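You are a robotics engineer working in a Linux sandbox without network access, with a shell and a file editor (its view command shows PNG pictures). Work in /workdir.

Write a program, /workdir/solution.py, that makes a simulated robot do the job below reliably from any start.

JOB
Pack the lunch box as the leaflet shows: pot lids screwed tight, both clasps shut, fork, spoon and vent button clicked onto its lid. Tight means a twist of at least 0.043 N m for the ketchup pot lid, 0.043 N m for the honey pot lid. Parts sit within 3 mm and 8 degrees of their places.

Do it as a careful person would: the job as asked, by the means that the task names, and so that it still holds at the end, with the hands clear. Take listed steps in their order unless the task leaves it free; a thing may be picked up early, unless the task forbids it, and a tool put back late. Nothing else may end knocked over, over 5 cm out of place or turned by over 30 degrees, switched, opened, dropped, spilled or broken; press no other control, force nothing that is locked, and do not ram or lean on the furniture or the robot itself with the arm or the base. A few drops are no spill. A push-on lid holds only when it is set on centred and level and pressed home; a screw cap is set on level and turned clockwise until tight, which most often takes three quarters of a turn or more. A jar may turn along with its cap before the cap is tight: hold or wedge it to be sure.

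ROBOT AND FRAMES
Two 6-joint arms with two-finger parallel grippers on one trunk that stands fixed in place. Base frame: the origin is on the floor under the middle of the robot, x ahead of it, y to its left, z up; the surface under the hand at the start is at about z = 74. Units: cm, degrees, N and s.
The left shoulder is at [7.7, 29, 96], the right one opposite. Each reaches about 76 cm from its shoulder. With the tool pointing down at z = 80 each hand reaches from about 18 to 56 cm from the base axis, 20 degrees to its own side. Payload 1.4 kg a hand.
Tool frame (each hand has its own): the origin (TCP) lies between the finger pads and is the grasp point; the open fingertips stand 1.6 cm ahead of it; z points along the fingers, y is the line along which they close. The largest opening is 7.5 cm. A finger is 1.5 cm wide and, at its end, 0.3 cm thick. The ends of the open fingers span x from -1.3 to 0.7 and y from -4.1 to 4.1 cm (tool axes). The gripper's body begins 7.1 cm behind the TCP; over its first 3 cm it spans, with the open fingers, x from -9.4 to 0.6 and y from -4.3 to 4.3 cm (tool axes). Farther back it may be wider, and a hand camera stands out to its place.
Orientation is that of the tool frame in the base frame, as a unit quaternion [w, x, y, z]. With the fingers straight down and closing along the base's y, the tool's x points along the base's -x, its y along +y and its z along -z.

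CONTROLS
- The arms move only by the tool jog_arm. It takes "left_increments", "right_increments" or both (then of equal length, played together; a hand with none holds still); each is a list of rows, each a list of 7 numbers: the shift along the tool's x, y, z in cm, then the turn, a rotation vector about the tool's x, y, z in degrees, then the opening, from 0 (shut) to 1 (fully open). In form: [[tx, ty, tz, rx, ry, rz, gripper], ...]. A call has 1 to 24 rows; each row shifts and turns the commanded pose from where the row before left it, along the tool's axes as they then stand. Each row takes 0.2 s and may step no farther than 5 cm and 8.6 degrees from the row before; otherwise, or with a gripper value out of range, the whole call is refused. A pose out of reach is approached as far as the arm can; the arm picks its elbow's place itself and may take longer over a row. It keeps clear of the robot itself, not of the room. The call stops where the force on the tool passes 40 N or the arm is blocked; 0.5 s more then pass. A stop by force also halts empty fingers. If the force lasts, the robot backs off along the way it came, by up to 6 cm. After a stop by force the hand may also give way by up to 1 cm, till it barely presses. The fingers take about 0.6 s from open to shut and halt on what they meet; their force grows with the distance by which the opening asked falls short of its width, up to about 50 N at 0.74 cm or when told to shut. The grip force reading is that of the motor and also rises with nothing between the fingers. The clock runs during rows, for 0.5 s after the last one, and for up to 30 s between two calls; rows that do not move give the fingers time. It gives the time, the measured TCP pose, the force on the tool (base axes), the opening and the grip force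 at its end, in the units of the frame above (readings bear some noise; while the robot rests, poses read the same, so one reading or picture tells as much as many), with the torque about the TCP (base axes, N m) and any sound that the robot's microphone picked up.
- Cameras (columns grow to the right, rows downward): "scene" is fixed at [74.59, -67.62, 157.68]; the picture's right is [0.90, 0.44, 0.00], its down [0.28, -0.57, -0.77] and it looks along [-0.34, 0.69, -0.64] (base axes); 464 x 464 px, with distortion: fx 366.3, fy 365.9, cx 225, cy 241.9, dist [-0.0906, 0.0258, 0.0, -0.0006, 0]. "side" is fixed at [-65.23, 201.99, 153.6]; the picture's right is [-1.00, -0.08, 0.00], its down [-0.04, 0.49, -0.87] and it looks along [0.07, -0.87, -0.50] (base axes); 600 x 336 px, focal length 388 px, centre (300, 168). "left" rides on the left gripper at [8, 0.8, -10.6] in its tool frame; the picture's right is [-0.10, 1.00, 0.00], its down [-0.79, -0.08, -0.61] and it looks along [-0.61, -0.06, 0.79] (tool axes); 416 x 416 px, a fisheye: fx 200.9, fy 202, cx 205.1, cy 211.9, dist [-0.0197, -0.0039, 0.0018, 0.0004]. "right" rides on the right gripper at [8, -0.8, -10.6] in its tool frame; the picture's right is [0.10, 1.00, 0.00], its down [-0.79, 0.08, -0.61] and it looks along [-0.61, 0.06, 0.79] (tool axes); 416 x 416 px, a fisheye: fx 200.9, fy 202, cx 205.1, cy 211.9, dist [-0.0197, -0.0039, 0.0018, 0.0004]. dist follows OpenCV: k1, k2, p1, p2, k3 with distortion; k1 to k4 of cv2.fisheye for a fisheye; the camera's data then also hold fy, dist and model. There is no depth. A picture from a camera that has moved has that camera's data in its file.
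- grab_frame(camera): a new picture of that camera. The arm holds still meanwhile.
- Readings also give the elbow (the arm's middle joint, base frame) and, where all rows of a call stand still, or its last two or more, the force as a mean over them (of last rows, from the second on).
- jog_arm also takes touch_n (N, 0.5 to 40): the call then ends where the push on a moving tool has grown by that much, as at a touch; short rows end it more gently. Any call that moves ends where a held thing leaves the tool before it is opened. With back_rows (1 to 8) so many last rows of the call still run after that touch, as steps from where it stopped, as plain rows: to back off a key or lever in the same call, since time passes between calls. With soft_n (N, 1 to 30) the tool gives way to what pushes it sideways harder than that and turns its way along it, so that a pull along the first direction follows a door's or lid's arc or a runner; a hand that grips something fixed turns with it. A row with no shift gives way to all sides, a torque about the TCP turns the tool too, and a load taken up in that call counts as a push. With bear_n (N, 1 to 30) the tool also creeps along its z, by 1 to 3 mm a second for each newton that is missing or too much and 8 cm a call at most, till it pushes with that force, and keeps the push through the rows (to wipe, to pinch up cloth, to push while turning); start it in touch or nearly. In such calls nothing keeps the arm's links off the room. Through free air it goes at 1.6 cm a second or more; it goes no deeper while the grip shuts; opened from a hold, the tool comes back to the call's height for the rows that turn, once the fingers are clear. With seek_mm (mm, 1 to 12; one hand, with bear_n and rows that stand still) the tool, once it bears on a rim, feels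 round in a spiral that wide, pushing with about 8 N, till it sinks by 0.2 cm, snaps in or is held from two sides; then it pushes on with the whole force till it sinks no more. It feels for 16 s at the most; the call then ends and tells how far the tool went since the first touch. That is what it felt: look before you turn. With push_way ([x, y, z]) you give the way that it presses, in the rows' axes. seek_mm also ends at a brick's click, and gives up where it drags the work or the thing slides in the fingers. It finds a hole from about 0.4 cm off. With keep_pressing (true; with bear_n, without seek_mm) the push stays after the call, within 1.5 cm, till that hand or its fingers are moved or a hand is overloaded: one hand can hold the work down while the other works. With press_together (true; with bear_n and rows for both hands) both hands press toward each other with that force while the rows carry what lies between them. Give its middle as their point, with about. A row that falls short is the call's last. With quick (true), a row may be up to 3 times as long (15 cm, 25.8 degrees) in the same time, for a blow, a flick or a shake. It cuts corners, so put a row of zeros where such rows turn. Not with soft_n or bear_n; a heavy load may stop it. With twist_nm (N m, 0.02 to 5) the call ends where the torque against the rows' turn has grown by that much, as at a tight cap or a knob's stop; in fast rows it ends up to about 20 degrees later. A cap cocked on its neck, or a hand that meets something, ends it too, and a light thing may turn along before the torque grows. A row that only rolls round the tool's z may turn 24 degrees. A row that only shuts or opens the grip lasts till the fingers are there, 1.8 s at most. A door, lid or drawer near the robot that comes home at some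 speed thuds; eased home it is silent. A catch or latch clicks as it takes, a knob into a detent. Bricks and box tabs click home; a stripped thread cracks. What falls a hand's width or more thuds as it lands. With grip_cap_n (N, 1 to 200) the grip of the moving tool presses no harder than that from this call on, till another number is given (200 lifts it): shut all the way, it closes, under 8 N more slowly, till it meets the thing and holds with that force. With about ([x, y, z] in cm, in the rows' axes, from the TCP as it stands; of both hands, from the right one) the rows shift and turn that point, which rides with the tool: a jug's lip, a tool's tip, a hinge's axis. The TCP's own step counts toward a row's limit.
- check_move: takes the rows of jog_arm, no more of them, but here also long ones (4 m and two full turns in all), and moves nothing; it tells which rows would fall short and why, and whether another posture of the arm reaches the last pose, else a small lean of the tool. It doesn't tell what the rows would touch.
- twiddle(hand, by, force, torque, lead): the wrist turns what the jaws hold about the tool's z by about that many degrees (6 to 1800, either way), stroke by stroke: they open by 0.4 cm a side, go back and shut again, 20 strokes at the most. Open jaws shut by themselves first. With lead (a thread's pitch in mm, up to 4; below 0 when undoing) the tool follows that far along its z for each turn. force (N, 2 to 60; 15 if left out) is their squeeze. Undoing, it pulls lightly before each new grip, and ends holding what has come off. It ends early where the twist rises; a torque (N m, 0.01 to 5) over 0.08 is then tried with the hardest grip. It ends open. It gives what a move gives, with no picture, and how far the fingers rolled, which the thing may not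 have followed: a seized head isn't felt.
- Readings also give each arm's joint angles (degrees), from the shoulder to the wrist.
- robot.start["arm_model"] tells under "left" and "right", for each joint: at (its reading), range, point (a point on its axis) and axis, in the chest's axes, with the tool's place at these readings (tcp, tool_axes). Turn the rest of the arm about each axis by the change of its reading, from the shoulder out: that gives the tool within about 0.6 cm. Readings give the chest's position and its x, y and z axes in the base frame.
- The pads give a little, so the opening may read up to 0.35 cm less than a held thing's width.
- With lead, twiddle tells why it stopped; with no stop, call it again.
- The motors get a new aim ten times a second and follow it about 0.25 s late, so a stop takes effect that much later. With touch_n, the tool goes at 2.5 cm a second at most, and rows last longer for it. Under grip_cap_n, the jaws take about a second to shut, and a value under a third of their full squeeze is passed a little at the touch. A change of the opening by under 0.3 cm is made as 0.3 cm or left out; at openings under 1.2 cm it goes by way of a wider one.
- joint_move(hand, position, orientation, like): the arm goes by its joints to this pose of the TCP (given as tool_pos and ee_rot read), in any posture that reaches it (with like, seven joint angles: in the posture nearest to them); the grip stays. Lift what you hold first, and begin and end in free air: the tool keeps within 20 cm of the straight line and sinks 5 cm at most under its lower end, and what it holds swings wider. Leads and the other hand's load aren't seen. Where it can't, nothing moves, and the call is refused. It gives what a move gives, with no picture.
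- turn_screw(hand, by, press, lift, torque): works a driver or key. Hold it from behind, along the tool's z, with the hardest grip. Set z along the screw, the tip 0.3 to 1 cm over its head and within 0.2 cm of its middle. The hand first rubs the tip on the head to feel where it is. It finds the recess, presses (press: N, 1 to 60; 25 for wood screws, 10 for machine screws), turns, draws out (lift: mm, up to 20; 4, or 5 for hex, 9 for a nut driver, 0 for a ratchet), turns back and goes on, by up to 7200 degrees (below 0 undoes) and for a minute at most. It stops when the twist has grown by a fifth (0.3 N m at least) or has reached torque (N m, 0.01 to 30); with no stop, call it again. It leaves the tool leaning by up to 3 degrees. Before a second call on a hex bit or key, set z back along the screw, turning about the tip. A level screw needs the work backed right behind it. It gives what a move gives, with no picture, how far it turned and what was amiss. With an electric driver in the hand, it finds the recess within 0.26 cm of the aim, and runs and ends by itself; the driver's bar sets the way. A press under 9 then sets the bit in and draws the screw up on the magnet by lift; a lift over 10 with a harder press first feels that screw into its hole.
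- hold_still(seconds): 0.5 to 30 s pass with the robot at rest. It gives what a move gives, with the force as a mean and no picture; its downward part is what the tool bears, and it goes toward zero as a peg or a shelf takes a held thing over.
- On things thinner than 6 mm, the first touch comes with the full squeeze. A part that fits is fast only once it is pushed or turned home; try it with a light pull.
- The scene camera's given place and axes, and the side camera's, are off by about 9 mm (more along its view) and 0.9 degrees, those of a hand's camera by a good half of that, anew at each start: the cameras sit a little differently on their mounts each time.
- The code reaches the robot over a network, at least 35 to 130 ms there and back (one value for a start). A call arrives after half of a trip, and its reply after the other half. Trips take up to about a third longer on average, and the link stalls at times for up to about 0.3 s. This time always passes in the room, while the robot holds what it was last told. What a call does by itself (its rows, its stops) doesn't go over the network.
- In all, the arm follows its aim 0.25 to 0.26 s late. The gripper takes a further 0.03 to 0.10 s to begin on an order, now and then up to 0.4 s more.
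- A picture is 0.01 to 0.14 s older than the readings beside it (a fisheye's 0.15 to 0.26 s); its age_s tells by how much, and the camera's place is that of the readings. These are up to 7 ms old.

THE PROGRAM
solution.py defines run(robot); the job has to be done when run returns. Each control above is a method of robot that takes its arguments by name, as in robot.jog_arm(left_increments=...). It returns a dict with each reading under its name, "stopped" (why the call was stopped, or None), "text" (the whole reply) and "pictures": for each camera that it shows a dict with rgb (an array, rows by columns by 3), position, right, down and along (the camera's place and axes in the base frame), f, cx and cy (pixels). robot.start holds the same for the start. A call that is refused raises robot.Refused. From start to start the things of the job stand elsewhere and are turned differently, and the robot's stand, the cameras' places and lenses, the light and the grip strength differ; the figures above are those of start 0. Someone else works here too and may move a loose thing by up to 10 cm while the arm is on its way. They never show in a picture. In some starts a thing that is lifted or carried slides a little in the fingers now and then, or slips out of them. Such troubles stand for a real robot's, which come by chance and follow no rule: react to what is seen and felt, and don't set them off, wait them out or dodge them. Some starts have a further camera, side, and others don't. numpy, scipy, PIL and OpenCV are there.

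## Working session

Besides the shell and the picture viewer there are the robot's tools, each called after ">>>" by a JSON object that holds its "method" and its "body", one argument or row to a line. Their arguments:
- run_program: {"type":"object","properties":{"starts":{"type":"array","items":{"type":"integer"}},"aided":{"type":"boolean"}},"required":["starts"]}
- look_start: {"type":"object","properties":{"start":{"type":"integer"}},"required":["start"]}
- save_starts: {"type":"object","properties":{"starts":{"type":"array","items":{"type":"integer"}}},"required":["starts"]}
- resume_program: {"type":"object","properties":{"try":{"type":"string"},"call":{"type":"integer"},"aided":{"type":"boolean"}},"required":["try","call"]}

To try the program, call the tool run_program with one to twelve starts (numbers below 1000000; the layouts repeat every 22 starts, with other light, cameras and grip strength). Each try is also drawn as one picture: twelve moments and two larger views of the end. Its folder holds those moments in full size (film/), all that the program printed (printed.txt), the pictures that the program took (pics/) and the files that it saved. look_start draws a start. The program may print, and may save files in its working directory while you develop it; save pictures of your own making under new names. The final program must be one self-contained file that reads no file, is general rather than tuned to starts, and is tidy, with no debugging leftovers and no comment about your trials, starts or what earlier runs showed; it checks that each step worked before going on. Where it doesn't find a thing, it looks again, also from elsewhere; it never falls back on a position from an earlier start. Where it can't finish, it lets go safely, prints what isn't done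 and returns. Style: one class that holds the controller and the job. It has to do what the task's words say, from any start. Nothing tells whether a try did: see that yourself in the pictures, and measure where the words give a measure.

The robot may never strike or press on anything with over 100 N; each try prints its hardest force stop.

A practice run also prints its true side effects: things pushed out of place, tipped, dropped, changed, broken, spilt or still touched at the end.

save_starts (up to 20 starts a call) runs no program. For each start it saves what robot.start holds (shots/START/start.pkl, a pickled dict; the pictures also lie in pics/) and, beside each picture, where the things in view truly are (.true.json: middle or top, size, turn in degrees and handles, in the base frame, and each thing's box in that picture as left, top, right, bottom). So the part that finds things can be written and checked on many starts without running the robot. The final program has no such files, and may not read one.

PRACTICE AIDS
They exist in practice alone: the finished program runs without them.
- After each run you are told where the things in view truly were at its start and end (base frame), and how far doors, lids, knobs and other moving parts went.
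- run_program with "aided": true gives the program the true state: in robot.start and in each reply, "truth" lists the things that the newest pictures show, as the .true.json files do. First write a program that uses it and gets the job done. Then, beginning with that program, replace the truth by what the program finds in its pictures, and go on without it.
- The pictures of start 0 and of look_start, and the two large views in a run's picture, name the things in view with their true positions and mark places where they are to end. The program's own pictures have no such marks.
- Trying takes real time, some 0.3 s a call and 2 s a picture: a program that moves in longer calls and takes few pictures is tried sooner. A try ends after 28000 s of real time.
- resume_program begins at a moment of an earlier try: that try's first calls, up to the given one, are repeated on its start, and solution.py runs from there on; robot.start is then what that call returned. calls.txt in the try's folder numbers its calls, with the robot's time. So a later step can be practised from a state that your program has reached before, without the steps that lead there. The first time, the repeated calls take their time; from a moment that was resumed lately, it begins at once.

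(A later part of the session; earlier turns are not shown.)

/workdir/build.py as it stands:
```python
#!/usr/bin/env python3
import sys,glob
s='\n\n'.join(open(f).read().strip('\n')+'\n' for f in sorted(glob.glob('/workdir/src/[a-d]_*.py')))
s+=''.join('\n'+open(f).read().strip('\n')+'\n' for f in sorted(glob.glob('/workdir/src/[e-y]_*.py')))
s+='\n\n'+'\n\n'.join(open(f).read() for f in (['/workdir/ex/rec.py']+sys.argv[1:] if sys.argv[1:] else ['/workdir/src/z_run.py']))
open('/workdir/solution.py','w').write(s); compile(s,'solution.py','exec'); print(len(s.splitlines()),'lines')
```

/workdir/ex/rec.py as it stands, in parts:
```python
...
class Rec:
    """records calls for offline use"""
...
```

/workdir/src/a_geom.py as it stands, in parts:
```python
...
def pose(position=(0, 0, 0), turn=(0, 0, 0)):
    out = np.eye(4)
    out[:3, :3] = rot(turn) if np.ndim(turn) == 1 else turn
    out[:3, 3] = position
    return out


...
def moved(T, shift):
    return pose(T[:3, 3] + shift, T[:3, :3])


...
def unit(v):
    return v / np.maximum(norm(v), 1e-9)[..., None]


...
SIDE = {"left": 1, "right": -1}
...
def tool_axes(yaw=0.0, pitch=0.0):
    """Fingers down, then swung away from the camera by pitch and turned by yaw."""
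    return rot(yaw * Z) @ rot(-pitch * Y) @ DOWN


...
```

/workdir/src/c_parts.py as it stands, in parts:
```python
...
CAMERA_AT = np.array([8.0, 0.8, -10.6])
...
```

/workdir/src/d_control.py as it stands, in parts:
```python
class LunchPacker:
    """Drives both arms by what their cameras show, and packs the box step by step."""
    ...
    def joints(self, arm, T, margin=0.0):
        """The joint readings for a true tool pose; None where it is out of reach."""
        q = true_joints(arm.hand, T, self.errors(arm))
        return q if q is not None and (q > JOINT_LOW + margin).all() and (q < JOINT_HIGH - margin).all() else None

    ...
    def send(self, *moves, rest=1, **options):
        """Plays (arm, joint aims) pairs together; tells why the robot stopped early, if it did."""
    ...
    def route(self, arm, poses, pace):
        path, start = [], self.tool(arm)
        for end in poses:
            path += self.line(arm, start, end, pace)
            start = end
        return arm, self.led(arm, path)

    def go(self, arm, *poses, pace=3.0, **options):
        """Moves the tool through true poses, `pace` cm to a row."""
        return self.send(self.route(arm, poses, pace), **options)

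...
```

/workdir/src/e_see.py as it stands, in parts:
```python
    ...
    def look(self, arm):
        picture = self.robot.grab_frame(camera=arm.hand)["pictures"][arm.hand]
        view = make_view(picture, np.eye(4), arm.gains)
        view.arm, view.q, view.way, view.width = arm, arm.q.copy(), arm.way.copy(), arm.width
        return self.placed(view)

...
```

```bash
cd /workdir && cat src/d_control.py src/e_see.py ex/rec.py dev.py dev2.py
```

```text
class LunchPacker:
    """Drives both arms by what their cameras show, and packs the box step by step."""

    def __init__(self, robot):
        self.robot = robot
        self.arms = [Record(hand=hand, slots=slice(30 * i, 30 * i + 30), mount=nominal_mount(hand), q=None,
                            way=np.zeros(6), opening=WIDEST, held=None, gains=np.ones(3))
                     for i, hand in enumerate(SIDE)]
        self.state = np.r_[ERRORS_MEAN.ravel(), ERRORS_MEAN.ravel()]
        self.doubt = np.diag(np.r_[ERRORS_SPREAD.ravel(), ERRORS_SPREAD.ravel(), np.ones(6)] ** 2)
        self.read(robot.start)
        for arm in self.arms:
            arm.aim = arm.q.copy()

    # ------------------------------------------------------------ moving

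    def read(self, reply):
        self.reply = reply
        for arm in self.arms:
            w, *xyz = reply[arm.hand + "_ee_rot"]
            T = pose(reply[arm.hand + "_tool_pos"], Rotation.from_quat([*xyz, w]).as_matrix())
            q = np.delete(reply[arm.hand + "_joint angles"], 2)
            J = jacobian(arm.hand, q) / READING_NOISE[:, None]
            q += np.linalg.solve(J.T @ J + np.eye(6) / 0.035 ** 2, J.T @ (gap(T, forward(arm.hand, q)) / READING_NOISE))
            if arm.q is not None:
                arm.way = np.clip(arm.way + (q - arm.q) / 0.2, -1, 1)
            arm.q, arm.width = q, reply[arm.hand + "_width"]
            arm.force = np.array(reply.get(arm.hand + "_mean force", reply[arm.hand + "_wrist_force"]))

    def errors(self, arm):
        return self.state[arm.slots].reshape(5, 6)

    def tool(self, arm):
        """The true pose of the tool, as far as it is known."""
        return true_tool(arm.hand, arm.q, arm.way, self.errors(arm))

    def joints(self, arm, T, margin=0.0):
        """The joint readings for a true tool pose; None where it is out of reach."""
        q = true_joints(arm.hand, T, self.errors(arm))
        return q if q is not None and (q > JOINT_LOW + margin).all() and (q < JOINT_HIGH - margin).all() else None

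    @staticmethod
    def rows(arm, aims):
        """The rows that take the arm's command through these joint angles."""
        rows = []
        for aim in np.clip(aims, JOINT_LOW - 3, JOINT_HIGH + 1):
            step = gap(forward(arm.hand, aim), forward(arm.hand, arm.aim))
            count = int(max(norm(step[:3]) / 4.6, norm(step[3:]) / 8.0)) + 1
            poses = [forward(arm.hand, q) for q in np.linspace(arm.aim, aim, count + 1)]
            for before, after in zip(poses, poses[1:]):
                change = inv(before) @ after
                rows.append([*map(float, change[:3, 3]), *map(float, rotvec(change))])
            arm.aim = aim
        return rows

    def send(self, *moves, rest=1, **options):
        """Plays (arm, joint aims) pairs together; tells why the robot stopped early, if it did."""
        plans = [(arm, self.rows(arm, aims)) for arm, aims in moves]
        count = max(len(rows) for _, rows in plans) + rest
        for first in range(0, count, 24):
            self.read(self.robot.jog_arm(**options, **{
                arm.hand + "_increments": [row + [float(np.clip(arm.opening / WIDEST, 0, 1))]
                                           for row in (rows + [[0.0] * 6] * count)[first:min(first + 24, count)]]
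                for arm, rows in plans}))
            if self.reply["stopped"]:
                for arm, _ in plans:
                    arm.aim = arm.q.copy()
                return self.reply["stopped"]
        return None

    def led(self, arm, path):
        """Joint aims that run ahead of the path by what the joints' friction holds back."""
        aims, last, lead = [], arm.q, np.clip(arm.aim - arm.q, -JOINT_PLAY, JOINT_PLAY)
        slack, way = self.errors(arm)[2], arm.way
        for q in path:
            change = q - slack * way - last
            moves = np.abs(change) > 0.08
            way = np.where(moves, np.sign(change), way)
            lead = np.where(moves, way * JOINT_PLAY, lead)
            last = np.where(moves, q - slack * way, last)
            aims.append(last + lead)
        return aims

    def line(self, arm, start, end, pace):
        """Joint angles along a straight line of the tool, easing off at both ends."""
        first, last = (true_joints(arm.hand, T, self.errors(arm)) for T in (start, end))
        if last is None:
            raise RuntimeError("a place is out of reach")
        first = arm.q if first is None else first
        count = int(max(norm(end[:3, 3] - start[:3, 3]) / pace, np.abs(last - first).max() / min(3 * pace, 7))) + 1
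        count += count // 3
        path = []
        for k in range(1, count + 1):
            part = k / count - 0.25 * np.sin(2 * np.pi * k / count) / np.pi
            blend = first + (last - first) * part
            T = true_tool(arm.hand, blend, 0, self.errors(arm))
            T[:3, 3] = start[:3, 3] + (end[:3, 3] - start[:3, 3]) * part
            q = self.joints(arm, T)
            path.append(blend if q is None else q)
        return path

    def route(self, arm, poses, pace):
        path, start = [], self.tool(arm)
        for end in poses:
            path += self.line(arm, start, end, pace)
            start = end
        return arm, self.led(arm, path)

    def go(self, arm, *poses, pace=3.0, **options):
        """Moves the tool through true poses, `pace` cm to a row."""
        return self.send(self.route(arm, poses, pace), **options)

    def grip(self, arm, opening, squeeze=200, rest=5):
        arm.opening = opening
        self.send((arm, [arm.aim]), rest=rest, grip_cap_n=squeeze)
    # ------------------------------------------------------------ seeing

    def look(self, arm):
        picture = self.robot.grab_frame(camera=arm.hand)["pictures"][arm.hand]
        view = make_view(picture, np.eye(4), arm.gains)
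        view.arm, view.q, view.way, view.width = arm, arm.q.copy(), arm.way.copy(), arm.width
        return self.placed(view)

    def placed(self, view):
        """Gives a view its camera's pose, by the present calibration."""
        view.tool = true_tool(view.arm.hand, view.q, view.way, self.errors(view.arm))
        view.T = view.tool @ view.arm.mount
        view.blockers = [(body, view.tool) for body in gripper(round(view.width, 1))]
        return view

    def fit_mount(self, arm, views):
        """Finds how the camera sits on the hand from where it sees the fingers."""
        built = nominal_mount(arm.hand)
        lever = shifted_origin(-built[:3, 3])
        sights = [(Record(**{**vars(view), "T": built, "blockers": []}), gripper(round(view.width, 1)))
                  for view in views]
        found = fit(sights, np.eye(4), lever @ np.diag(MOUNT_SPREAD ** 2) @ lever.T, (16, 10, 6, 4, 3, 2, 2))
        arm.mount = inv(found.T) @ built
        return found

    def box_doubt(self, view):
        """How the unknowns shift the box in a view, and how far off it may therefore be seen."""
        lever = shifted_origin(self.box.T[:3, 3] - view.tool[:3, 3])
        slope = np.zeros((6, len(self.doubt)))
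        slope[:, view.arm.slots] = -lever @ error_slopes(view.arm.hand, view.q, view.way)
        slope[:, -6:] = np.eye(6)
        return slope, slope @ self.doubt @ slope.T + lever @ np.diag(POSE_NOISE ** 2) @ lever.T

    def learn(self, view, found):
        """Lets a fit of the box improve both the arm's calibration and the box's pose."""
        slope, spread = self.box_doubt(view)
        gain = self.doubt @ slope.T @ np.linalg.inv(spread)
        step = gain @ gap(found.T, self.box.T)
        self.doubt -= gain @ (spread - found.cov) @ gain.T
        self.state += step[:-6]
        self.box.T = nudged(self.box.T, step[-6:])
import pickle,os,time,traceback
np.set_printoptions(precision=2,suppress=True,linewidth=200)
class Rec:
    """records calls for offline use"""
    def __init__(s,robot): s._r=robot; s.start=robot.start; s.Refused=robot.Refused; s.n=0; s.f=open('calls.pkl','wb'); s.truth=robot.start.get('truth'); pickle.dump(('start',{},robot.start),s.f)
    def __getattr__(s,name):
        def call(**k):
            r=getattr(s._r,name)(**k); s.n+=1
            if r.get('truth'): s.truth=r['truth']
            pickle.dump((name,k,{a:b for a,b in r.items() if a!='pictures'}),s.f); s.f.flush(); return r
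        return call
import os
os.environ["OMP_NUM_THREADS"]=os.environ["OPENBLAS_NUM_THREADS"]="1"
import glob,pickle,json,sys,os,time
for f in sorted(glob.glob('/workdir/src/[a-c]_*.py')): exec(compile(open(f).read(),f,'exec'))
np.set_printoptions(precision=2,suppress=True,linewidth=200)
def campose(p):
    u,_,v=np.linalg.svd(np.array([p['right'],p['down'],p['along']],float).T); return pose(p['position'],u@v)
def toolpose(r,h):
    q=r[h+'_ee_rot']; return pose(r[h+'_tool_pos'],Rotation.from_quat([*q[1:],q[0]]).as_matrix())
def runpics(run):
    L=pickle.load(open(f'{run}/log.pkl','rb'))
    return [(e[1],e[2]['pictures'][e[1]],e[3]) for e in L if e[0]=='pic']
def draw(view,items,sc=3,crop=None,pts=(),flip=True):
    im=cv2.resize(np.clip(view.rgb[...,::-1],0,255).astype(np.uint8),None,fx=sc,fy=sc,interpolation=cv2.INTER_CUBIC)
    for bodies,T in items:
        l=outline(view,bodies,T,spacing=2.)
        if l is None: continue
        e,w=find_edges(view,l,2)
        for p,ee,ww in zip(l.pixels,e,w):
            cv2.circle(im,tuple(np.int32(((p+.5)*sc-.5)*16)),12 if sc<4 else 20,(255,255,255) if ww>.5 and abs(ee)<1 else (255,0,255),-1,cv2.LINE_AA,4)
    for P in pts:
        for p in project(view,np.array(P,float)): cv2.circle(im,tuple(np.int32(((p+.5)*sc-.5)*16)),14,(0,255,255),-1,cv2.LINE_AA,4)
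    if crop is not None:
        x0,y0,x1,y1=[int(v) for v in crop]; o=np.zeros(((y1-y0)*sc,(x1-x0)*sc,3),np.uint8)
        a=im[max(y0,0)*sc:y1*sc,max(x0,0)*sc:x1*sc]; o[max(-y0,0)*sc:,max(-x0,0)*sc:][:a.shape[0],:a.shape[1]]=a; im=o
    return np.ascontiguousarray(im[::-1,::-1] if flip else im)
def sheet(ims,cols,out='/workdir/v/a.png'):
    ims=list(ims)
    while len(ims)%cols: ims.append(ims[0]*0)
    cv2.imwrite(out,np.vstack([np.hstack(ims[i:i+cols]) for i in range(0,len(ims),cols)]))
def label(im,t,y=22):
    cv2.putText(im,str(t),(4,y),0,.6,(0,0,0),4); cv2.putText(im,str(t),(4,y),0,.6,(255,255,255),1); return im
from scipy.spatial import cKDTree
def bundle(shape,par,obs,poses,spreads,reaches=(3,3,2,2),psig=0.3,fixed=(),quiet=False,prior=None):
    """shape(par,arg)->bodies; obs: (view,group,arg); poses[group], spreads[group]"""
    par=dict(par); names=[k for k in par if k not in fixed]; p0=dict(par); prior=prior or dict(poses); poses=dict(poses); G=list(poses); n=len(names)
    for reach in reaches:
        cache={}
        def sh(k,arg):
            if (k,arg) not in cache: cache[k,arg]=shape({**par,k:par[k]+.02} if k else par,arg)
            return cache[k,arg]
        terms=[]
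        for v,g,arg in obs:
            l=outline(v,sh(None,arg),poses[g],2.5)
            if l is None: continue
            e,w=find_edges(v,l,reach); J=np.zeros((len(e),n+6)); J[:,n:]=slopes(v,l,poses[g]); v0=Record(**{**vars(v),'blockers':[]})
            for i,k in enumerate(names):
                m=outline(v0,sh(k,arg),poses[g],.7)
                if m is None: continue
                d,j=cKDTree(m.pixels).query(l.pixels); ok=(d<1.2)&(np.sum(m.normals[j]*l.normals,1)>.95)
                J[:,i]=np.where(ok,np.sum((m.pixels[j]-l.pixels)*unit(l.normals+m.normals[j]),1)/.02,0)
            J[:,:n]*=np.abs(J[:,:n])>.3
            terms.append((g,J,e,w))
        N=n+6*len(G); step=np.zeros(N)
        for width in (reach,.5*reach,.3*reach):
            A=np.zeros((N,N));b=np.zeros(N); res=[]
            for g,J,e,w in terms:
                ix=np.r_[np.arange(n),n+6*G.index(g)+np.arange(6)]; r=e-J@step[ix]
                t=w/(1+(r/max(width,.8))**2)**2/max(.7,.4*reach*(reach>3))**2; A[np.ix_(ix,ix)]+=J.T@(J*t[:,None]); b[ix]+=J.T@(t*e); res.append(np.c_[r,w])
            for i,k in enumerate(names): A[i,i]+=1/psig**2; b[i]-=(par[k]-p0[k])/psig**2
            for i,g in enumerate(G):
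                ix=n+6*i+np.arange(6); W=1/np.square(spreads[g]); A[ix,ix]+=W; b[ix]-=W*gap(poses[g],prior[g])
            step=np.linalg.solve(A,b)
        for i,k in enumerate(names): par[k]+=step[i]
        for i,g in enumerate(G): poses[g]=nudged(poses[g],step[n+6*i:n+6*i+6])
        res=np.concatenate(res); m=res[:,1]*(np.abs(res[:,0])<1.2)
        if not quiet: print('reach',reach,'support %.2f miss %.2f'%(m.mean(),np.sqrt(m@res[:,0]**2/m.sum())))
    sd=np.sqrt(np.diag(np.linalg.inv(A)))
    print(', '.join('%s=%.3f(%d)'%(k,par[k],sd[i]*1000) for i,k in enumerate(names)))
    return par,poses
def truth_of(n): return json.load(open(f'/workdir/shots/{n}/pics/000_scene.true.json'))['things']
def tpose(n,name,k=0):
    t=[t for t in truth_of(n) if t['name']==name][k]; return pose((*t['centre'][:2],t['centre'][2]-t['size'][2]/2),(0,0,t['yaw']))
def hview(h,p,r,M,tool=None):
    tool=toolpose(r,h) if tool is None else tool
    v=make_view(p,tool@M); v.blockers=[(b,tool) for b in gripper(round(r[h+'_width'],1))]; v.tool=tool; v.hand=h; v.q=inverse(h,toolpose(r,h)); return v
def slim(v,cols):
    for c in cols: tint(v,c)
    v.rgb=np.clip(v.rgb,0,255).astype(np.uint8); v.hsv=v.soft=None; return v
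from dev import *
def packer(start,robot=None):
    s=''.join(open(f).read().strip('\n')+'\n\n' for f in sorted(glob.glob('/workdir/src/[d-y]_*.py')))
    import dev
    exec(compile(s,'cls','exec'),vars(dev))
    return dev.LunchPacker(robot or Record(start=start))
def logviews(p,run,s):
    L=pickle.load(open(f'{run}/log.pkl','rb')); st=pickle.load(open(f'shots/{s}/start.pkl','rb')); cmd={h:toolpose(st,h) for h in SIDE}; out=[]
    for e in L:
        if e[0]=='jog':
            for r in e[2]: cmd[e[1]]=cmd[e[1]]@pose(r[:3],r[3:6])
        elif e[0]=='pic' and e[1] in SIDE:
            arm=p.arms[list(SIDE).index(e[1])]; p.read(e[3]); arm.aim=inverse(e[1],cmd[e[1]])
            if arm.aim is None or np.abs(arm.aim-arm.q).max()>3: arm.aim=arm.q
            p.robot=Record(grab_frame=lambda camera:e[2]); out.append(p.look(arm))
    return out
def unpack(d):
    v=make_view(d['pic'],d['T']); v.tool=d['tool']; v.width=d['width']; v.blockers=[(b,v.tool) for b in gripper(round(v.width,1))]; return v
def zoom(v,P,size,sc=8,items=(),pts=(),gam=.8,n=420):
    """a pinhole picture looking at P, upright, `size` cm wide"""
    e=v.T[:3,3]; f=unit(np.array(P,float)-e); r=unit(np.cross(f,Z)); d=np.cross(f,r); k=size/n
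    i,j=np.meshgrid(np.arange(n)-n/2,np.arange(n)-n/2); G=np.array(P)+i[...,None]*k*r+j[...,None]*k*d
    im=cv2.remap(v.rgb,project(v,G).astype(np.float32),None,cv2.INTER_LANCZOS4); im=np.ascontiguousarray((255*(im/255).clip(0,1)**gam).astype(np.uint8)[...,::-1])
    D=norm(np.array(P)-e)
    def px(Q): Q=np.array(Q,float)-e; return np.c_[Q@r,Q@d]/(Q@f)[:,None]*D/k+n/2
    for bodies,T in items:
        l=outline(v,bodies,T,spacing=1.5)
        if l is None: continue
        ee,w=find_edges(v,l,2)
        for p,a,b in zip(px(l.points),ee,w): cv2.circle(im,tuple(np.int32(p*16)),16,(255,255,255) if b>.5 and abs(a)<1 else (0,0,0),-1,cv2.LINE_AA,4)
    for Q in pts:
        for p in px(Q): cv2.circle(im,tuple(np.int32(p*16)),20,(0,255,255),-1,cv2.LINE_AA,4)
    return im
def loadcalls(run):
    f=open(f'{run}/calls.pkl','rb'); out=[]
    while True:
        try: out.append(pickle.load(f))
        except EOFError: return out
def runpic(run,n,cam):
    d=json.load(open(f'{run}/pics/{n:03d}_{cam}.json')); d['rgb']=cv2.imread(f'{run}/pics/{n:03d}_{cam}.png')[...,::-1]; return d
```

```bash
cd /workdir && df -h . | tail -1 && cat lay.py ortho.py | head -60 && python3 lay.py 0 && ls runs runs/012* runs/012*/pics && cat runs/012*/pics/001*.json | head -c 900; cat t_ekf.py
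```

```text
/dev/vda        252G  1.9G   80G   3% /
import json,glob,pickle,sys
import numpy as np
for s in map(int,sys.argv[1:]):
    th={}
    for f in glob.glob(f'shots/{s}/pics/*.true.json'):
        for t in json.load(open(f))['things']:
            th[(t['name'],tuple(t.get('centre',t.get('top',[]))))]=t
    st=pickle.load(open(f'shots/{s}/start.pkl','rb'))
    print('==',s,st['left_tool_pos'],st['right_tool_pos'],st['chest position'],list(st['pictures']))
    for k in sorted(th):
        t=th[k]
        print('  ',t['name'],t['centre'],t['size'],t['yaw'],t['tilt'],t['foot_top_z'],{a:b for a,b in t.items() if a not in('name','centre','size','yaw','tilt','foot_top_z','box')} or '')
import sys,json,cv2,numpy as np
from cam import *
def ortho(n,sc=4):
    im=cv2.imread(f'shots/{n}/pics/000_scene.png'); d=json.load(open(f'shots/{n}/pics/000_scene.json')); tr=json.load(open(f'shots/{n}/pics/000_scene.true.json'))['things']
    R=np.array([d['right'],d['down'],d['along']]); K=np.array([[d['f'],0,d['cx']],[0,d.get('fy',d['f']),d['cy']],[0,0,1]]); D=np.array(d.get('dist',[0]*5),float)
    P=np.array([t['centre'] for t in tr if 'box' in t]); px=np.array([[(t['box'][0]+t['box'][2])/2,(t['box'][1]+t['box'][3])/2] for t in tr if 'box' in t])
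    r=cv2.Rodrigues(R)[0]; t=-R@np.array(d['position'])
    q=cv2.projectPoints(P,r,t,K,D)[0][:,0]; sh=np.median(px-q,0)
    xs=np.arange(85,10,-1/sc); ys=np.arange(65,-70,-1/sc); G=np.stack(np.meshgrid(xs,ys,indexing='ij'),-1)
    G=np.concatenate([G,np.full(G.shape[:2]+(1,),74.8)],-1)
    m=(cv2.projectPoints(G.reshape(-1,3),r,t,K,D)[0][:,0]+sh).reshape(G.shape[:2]+(2,)).astype(np.float32)
    o=cv2.remap(im,m,None,cv2.INTER_CUBIC)
    f=lambda x,y:(int((65-y)*sc),int((85-x)*sc))
    for x in range(20,90,10):
        for y in range(-60,70,10): cv2.circle(o,f(x,y),2 if y else 3,(0,0,0) if x!=40 else (0,0,255),-1)
    for s in (1,-1): cv2.circle(o,f(6,30*s),int(50*sc),(255,255,255),1)
    cv2.putText(o,f"{n} {tr[0]['centre'][:2]} {tr[0]['yaw']}",(4,20),0,.6,(0,0,0),4);cv2.putText(o,f"{n} {tr[0]['centre'][:2]} {tr[0]['yaw']}",(4,20),0,.6,(255,255,255),1)
    return o
ims=[ortho(int(a)) for a in sys.argv[1:]]
while len(ims)%3: ims.append(ims[0]*0)
cv2.imwrite('v/a.png',np.vstack([np.hstack(ims[i:i+3]) for i in range(0,len(ims),3)]))
== 0 [30.63, 13.0, 100.3] [30.64, -14.04, 97.73] [0.01, -0.01, 96.01] ['scene', 'right', 'left', 'side']
   cherry tomato [38.7, -13.9, 76.2] [3.0, 3.0, 2.8] -88.0 0 [74.8, 77.6] 
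   divider [51.0, -15.3, 77.5] [0.4, 14.2, 4.5] -88.0 0 [75.3, 79.8] 
   divider [51.2, -19.7, 77.5] [0.4, 14.2, 4.5] -88.0 0 [75.3, 79.8] 
   egg bread finger [41.5, -28.1, 75.6] [3.5, 9.7, 1.6] 163.0 0 [74.8, 76.4] 
   egg bread finger [58.5, -28.2, 75.6] [3.5, 9.7, 1.6] -102.0 0 [74.8, 76.4] 
   honey pot [25.4, 36.5, 76.5] [4.1, 4.1, 3.4] 170.0 0 [74.8, 78.2] 
   honey pot lid [26.3, 45.4, 74.6] [4.3, 4.3, 1.2] 23.0 0 [74.0, 75.2] 
   ice pack [48.3, -29.3, 75.5] [4.2, 12.5, 1.4] -177.0 0 [74.8, 76.2] 
   ketchup pot [38.5, 21.8, 76.5] [4.1, 4.1, 3.4] 92.0 0 [74.8, 78.2] 
   ketchup pot lid [23.6, 29.4, 75.2] [4.3, 4.3, 1.2] -61.0 18 [73.7, 76.7] 
   lunch box [50.6, 1.6, 77.6] [23.5, 15.0, 5.6] -96.0 0 [74.8, 80.4] 
   lunch box lid [45.6, 33.3, 76.2] [23.7, 15.2, 2.8] 2.0 0 [74.8, 77.6] 
   lunch fork [37.5, 12.6, 75.3] [11.4, 2.1, 1.1] -88.0 0 [74.8, 75.9] 
   pink snack cup [30.5, 4.2, 76.1] [5.6, 5.6, 2.6] -113.0 0 [74.8, 77.4] 
   purple snack cup [28.2, -10.7, 76.1] [5.6, 5.6, 2.6] 140.0 0 [74.8, 77.4] 
   round cheese [53.8, 19.1, 75.8] [3.4, 3.4, 2.0] -90.0 0 [74.8, 76.8] 
runs:
002_start1
004_start0
005_start0
006_start0
007_start0
008_start0
008_start3
008_start9
009_start0
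010_start0
011_start0
012_start0

runs/012_start0:
calls.pkl
calls.txt
film
film.png
pics
printed.txt
solution.py

runs/012_start0/pics:
000_left.json
000_left.png
000_right.json
000_right.png
000_scene.json
000_scene.png
000_side.json
000_side.png
008_right.json
008_right.png
009_scene.json
009_scene.png
011_scene.json
011_scene.png
from dev2 import *
from t_cal import bshape,par
B=bshape(par)
for s in (0,3,9):
    p=packer(pickle.load(open(f'shots/{s}/start.pkl','rb'))); V=logviews(p,f'runs/008_start{s}',s); T0=tpose(s,'lunch box')
    for arm in p.arms:
        f=p.fit_mount(arm,[v for v in V if v.arm is arm][:6]); print(f.support,f.miss,gap(arm.mount,pickle.load(open('mounts.pkl','rb'))[s,arm.hand]))
    P0=p.doubt.copy(); P0[-6:,-6:]=np.diag([3,3,.02,.05,.05,5])**2; p.box=Record(T=T0.copy())
    order=[V[i+37*k] for i in range(36) for k in (0,1)]
    for n in (16,16,72):
        p.doubt=P0.copy(); o=[]; t=time.time()
        for v in order[:n]:
            p.placed(v); S=p.box_doubt(v)[1]; big=np.sqrt(S[0,0]+S[1,1])>.5
            f=fit([(v,B)],p.box.T,S,(24,20,16,12,8,6,4,3,2,2) if big else (5,3,2,2))
            c=inv(v.tool)@f.T; d=gap(v.tool,p.box.T@inv(c)); o.append(np.r_[d,f.support,f.miss])
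            if f.support>.5: p.learn(v,f)
        o=np.array(o); print(s,n,'box err',gap(p.box.T,T0),'rms',np.sqrt((o[n//2:,:6]**2).mean(0)),'sup',o[:,6].min().round(2),o[:,6].mean().round(2),'t %.1f'%(time.time()-t))
    if s==0:
        pickle.dump((p.state,[a.mount for a in p.arms],p.box.T),open('cal0.pkl','wb'))
    del V,ordercat: 'runs/012*/pics/001*.json': No such file or directory
```

```bash
cd /workdir && python3 ortho.py 0 1 2 3 4 5 >/dev/null 2>&1; python3 -c "
import cv2; print(cv2.imread('v/a.png').shape)"
```

```text
(600, 1620, 3)
```

View /workdir/v/a.png

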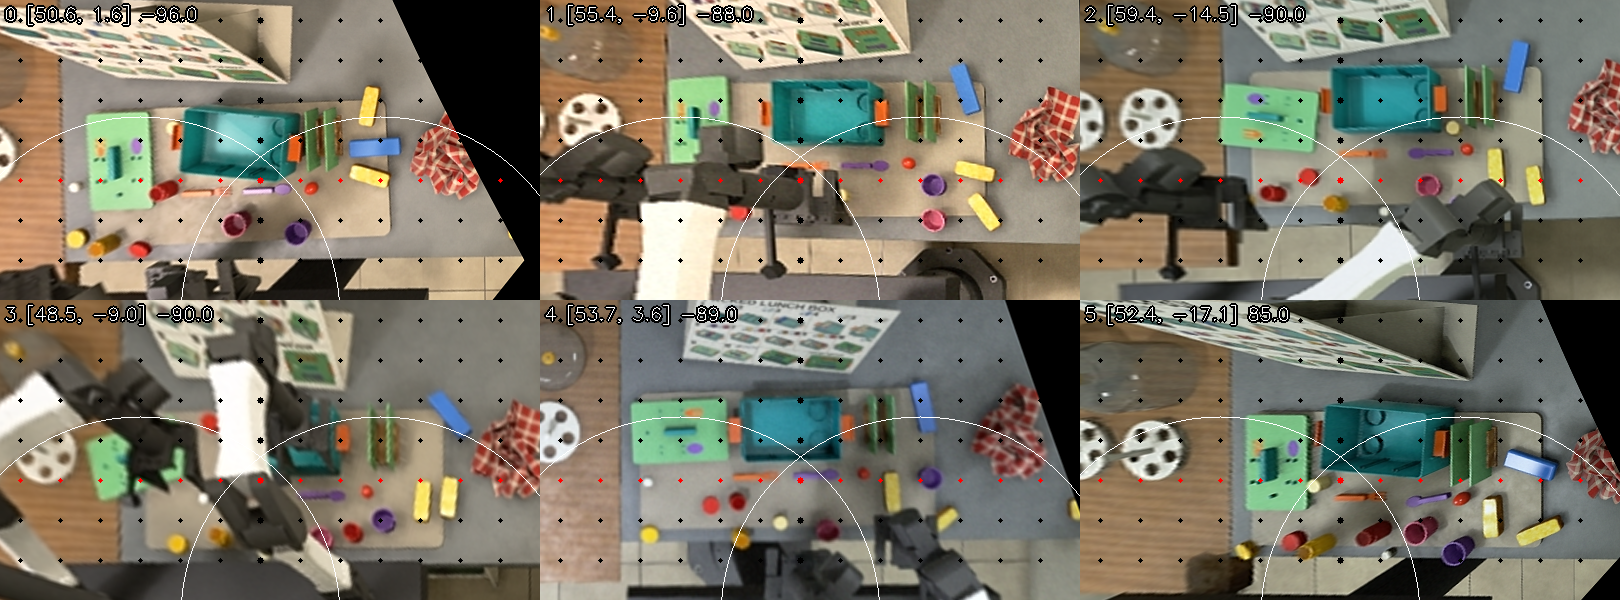

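```bash
cd /workdir && cat > src/f_views.py <<'EOF'
    def over(self, arm, point, turn=0.0, pitch=0.0):
        """Tool axes above a point, turned and pitched from the way the arm reaches out to it."""
        return tool_axes(np.degrees(np.arctan2(point[1] - 30 * SIDE[arm.hand], point[0] - 6)) + turn, pitch)

    def within_reach(self, arm, T):
        """T, drawn back toward the shoulder as far as the arm needs."""
        inward = unit(np.r_[(6, 30 * SIDE[arm.hand]) - T[:2, 3], 0])
        for back in np.arange(0, 40, 1.0):
            if self.joints(arm, moved(T, back * inward), 2) is not None:
                return moved(T, back * inward)
        raise RuntimeError("a place is out of reach")

    def vantage(self, arm, point, distance, turn=0.0, pitch=10.0):
        """A tool pose from which the camera sees the point clear of the fingers."""
        axes = self.over(arm, point, turn, pitch)
        return self.within_reach(arm, pose(point - axes @ (CAMERA_AT + distance * unit(Z - 0.25 * X)), axes))

    def home(self, arm):
        return pose((25, 38 * SIDE[arm.hand], 99), tool_axes(0, 0))
EOF
cat > ex/e5.py <<'EOF'
def run(robot):
    robot=Rec(robot); p=LunchPacker(robot)
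    box=np.array([t for t in robot.truth if t['name']=='lunch box'][0]['centre'])
    p.send(*[p.route(a,[p.home(a)],4.5) for a in p.arms],rest=2)
    for arm in p.arms:
        s=SIDE[arm.hand]
        for x,y,turn,pitch in ((34,38,-10,0),(52,32,0,16),(47,10,0,14),(35,10,10,0)):
            P=(x,y*s,97); p.go(arm,p.within_reach(arm,pose(P,p.over(arm,P,turn*s,pitch))),pace=4.5,rest=2); p.look(arm)
        for d,turn,pitch in ((25,-45,20),(21,10,24),(28,60,8),(23,-5,2)):
            T=p.vantage(arm,box,d,turn*s,pitch); T[2,3]=max(T[2,3],85); p.go(arm,T,pace=4.5,rest=2); p.look(arm)
        p.go(arm,p.home(arm),pace=4.5)
    print(robot.n,p.reply['clock'])
EOF
./build.py ex/e5.py
```

```text
788 lines
```

>>> {"method": "run_program", "body": {
  "starts": [0,1],
  "aided": true
}}

```text
start 0: the program ran to its end; ended at 57 s after 35 calls; force stops 0; side effects: none; picture: runs/013_start0/film.png
truly, at the start (base frame, cm): lunch box middle [50.6, 1.6, 77.6], turned -96.0 degrees; divider middle [51.0, -15.3, 77.5], turned -88.0 degrees; divider middle [51.2, -19.7, 77.5], turned -88.0 degrees; ice pack middle [48.3, -29.3, 75.5], turned -177.0 degrees; egg bread finger middle [58.5, -28.2, 75.6], turned -102.0 degrees; egg bread finger middle [41.5, -28.1, 75.6], turned 163.0 degrees; pink snack cup middle [30.5, 4.2, 76.1], turned -113.0 degrees; purple snack cup middle [28.2, -10.7, 76.1], turned 140.0 degrees; cherry tomato middle [38.7, -13.9, 76.2], turned -88.0 degrees; round cheese middle [53.8, 19.1, 75.8], turned -90.0 degrees; ketchup pot middle [38.5, 21.8, 76.5], turned 92.0 degrees; honey pot middle [25.4, 36.5, 76.5], turned 170.0 degrees; lunch box lid middle [45.6, 33.3, 76.2], turned 2.0 degrees; ketchup pot lid middle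 [23.6, 29.4, 75.2], turned -61.0 degrees; honey pot lid middle [26.3, 45.4, 74.6], turned 23.0 degrees; lunch fork middle [37.5, 12.6, 75.3], turned -88.0 degrees
truly, at the end (base frame, cm): lunch box middle [50.6, 1.6, 77.6], turned -96.0 degrees; divider middle [51.0, -15.3, 77.5], turned -88.0 degrees; divider middle [51.2, -19.7, 77.5], turned -88.0 degrees; ice pack middle [48.3, -29.3, 75.5], turned -177.0 degrees; egg bread finger middle [58.5, -28.2, 75.6], turned -102.0 degrees; egg bread finger middle [41.5, -28.1, 75.6], turned 163.0 degrees; pink snack cup middle [30.5, 4.2, 76.1], turned -113.0 degrees; purple snack cup middle [28.2, -10.7, 76.1], turned 140.0 degrees; cherry tomato middle [38.7, -13.9, 76.2], turned -88.0 degrees; round cheese middle [53.8, 19.1, 75.8], turned -90.0 degrees; ketchup pot middle [38.5, 21.8, 76.5], turned 92.0 degrees; honey pot middle [25.4, 36.5, 76.5], turned 170.0 degrees; lunch box lid middle [45.6, 33.3, 76.2], turned 2.0 degrees; ketchup pot lid middle [23.6, 29.4, 75.2], turned -61.0 degrees; honey pot lid middle [26.3, 45.4, 74.6], turned 23.0 degrees; lunch fork middle [37.5, 12.6, 75.3], turned -88.0 degrees
35 57.0

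start 1: the program ran to its end; ended at 58 s after 35 calls; force stops 0; side effects: none; picture: runs/013_start1/film.png
truly, at the start (base frame, cm): lunch box middle [55.4, -9.6, 77.6], turned -88.0 degrees; divider middle [56.4, -29.9, 77.5], turned -88.0 degrees; divider middle [56.5, -34.3, 77.5], turned -88.0 degrees; ice pack middle [63.1, -41.8, 75.5], turned -71.0 degrees; egg bread finger middle [32.4, -47.2, 75.5], turned 125.0 degrees; egg bread finger middle [42.4, -44.8, 75.6], turned -12.0 degrees; pink snack cup middle [30.3, -35.1, 75.9], turned -157.0 degrees; purple snack cup middle [38.6, -35.1, 76.1], turned 89.0 degrees; cherry tomato middle [44.1, -28.4, 76.2], turned -88.0 degrees; round cheese middle [35.6, -11.8, 75.8], turned -177.0 degrees; ketchup pot middle [31.6, -1.3, 76.5], turned -97.0 degrees; honey pot middle [35.0, 5.3, 76.5], turned -88.0 degrees; lunch box lid middle [52.8, 24.6, 76.1], turned 4.0 degrees; ketchup pot lid middle [31.2, 13.7, 75.4], turned 167.0 degrees; honey pot lid middle [30.1, 19.9, 75.4], turned 0.0 degrees; lunch fork middle [43.0, -2.0, 75.3], turned -88.0 degrees
truly, at the end (base frame, cm): lunch box middle [55.4, -9.6, 77.6], turned -88.0 degrees; divider middle [56.4, -29.9, 77.5], turned -88.0 degrees; divider middle [56.5, -34.3, 77.5], turned -88.0 degrees; ice pack middle [63.1, -41.8, 75.5], turned -71.0 degrees; egg bread finger middle [32.4, -47.2, 75.5], turned 125.0 degrees; egg bread finger middle [42.4, -44.8, 75.6], turned -12.0 degrees; pink snack cup middle [30.3, -35.1, 75.9], turned -157.0 degrees; purple snack cup middle [38.6, -35.1, 76.1], turned 89.0 degrees; cherry tomato middle [44.1, -28.4, 76.2], turned -88.0 degrees; round cheese middle [35.6, -11.8,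 75.8], turned -177.0 degrees; ketchup pot middle [31.6, -1.3, 76.5], turned -97.0 degrees; honey pot middle [35.0, 5.3, 76.5], turned -88.0 degrees; lunch box lid middle [52.8, 24.6, 76.1], turned 4.0 degrees; ketchup pot lid middle [31.2, 13.7, 75.4], turned 167.0 degrees; honey pot lid middle [30.1, 19.9, 75.4], turned 0.0 degrees; lunch fork middle [43.0, -2.0, 75.3], turned -88.0 degrees
35 58.1
```

```bash
cd /workdir && ls runs/013_start0/pics | head -60 | tr '\n' ' ' && cat runs/013_start0/pics/00[3-9]_left.json | head -c 600; echo; python3 - <<'EOF'
import cv2,glob,numpy as np
fs=[f for f in sorted(glob.glob('runs/013_start1/pics/*.png')) if '000_' not in f]
print(fs)
ims=[cv2.resize(cv2.imread(f)[::-1,::-1],(312,312),interpolation=cv2.INTER_AREA) for f in fs[:16]]
cv2.imwrite('v/a.png',np.vstack([np.hstack(ims[i:i+4]) for i in range(0,16,4)]))
EOF
```

```text
000_left.json 000_left.png 000_right.json 000_right.png 000_scene.json 000_scene.png 000_side.json 000_side.png 003_left.json 003_left.png 006_left.json 006_left.png 008_left.json 008_left.png 010_left.json 010_left.png 013_left.json 013_left.png 016_left.json 016_left.png 018_left.json 018_left.png 021_left.json 021_left.png 025_right.json 025_right.png 027_right.json 027_right.png 030_right.json 030_right.png 032_right.json 032_right.png 035_right.json 035_right.png 037_right.json 037_right.png 040_right.json 040_right.png 042_right.json 042_right.png {"position": [26.32, 37.75, 107.28], "right": [-0.0023, 1.0, 0.0016], "down": [0.7957, 0.0009, 0.6057], "along": [0.6057, 0.0027, -0.7957], "f": 200.9, "cx": 205.1, "cy": 211.9, "fy": 202.0, "dist": [-0.0197, -0.0039, 0.0018, 0.0004], "model": "fisheye", "age_s": 0.213}{"position": [41.57, 32.09, 105.07], "right": [0.0524, 0.9984, 0.0218], "down": [0.6003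, -0.049, 0.7982], "along": [0.798, -0.0287, -0.6019], "f": 200.9, "cx": 205.1, "cy": 211.9, "fy": 202.0, "dist": [-0.0197, -0.0039, 0.0018, 0.0004], "model": "fisheye", "age_s": 0.202}{"position": [38.13, 15.05, 105.47], "right": [0.5296, 0.8
['runs/013_start1/pics/004_left.png', 'runs/013_start1/pics/006_left.png', 'runs/013_start1/pics/009_left.png', 'runs/013_start1/pics/011_left.png', 'runs/013_start1/pics/014_left.png', 'runs/013_start1/pics/016_left.png', 'runs/013_start1/pics/019_left.png', 'runs/013_start1/pics/021_left.png', 'runs/013_start1/pics/025_right.png', 'runs/013_start1/pics/027_right.png', 'runs/013_start1/pics/030_right.png', 'runs/013_start1/pics/032_right.png', 'runs/013_start1/pics/035_right.png', 'runs/013_start1/pics/037_right.png', 'runs/013_start1/pics/040_right.png', 'runs/013_start1/pics/042_right.png']
```

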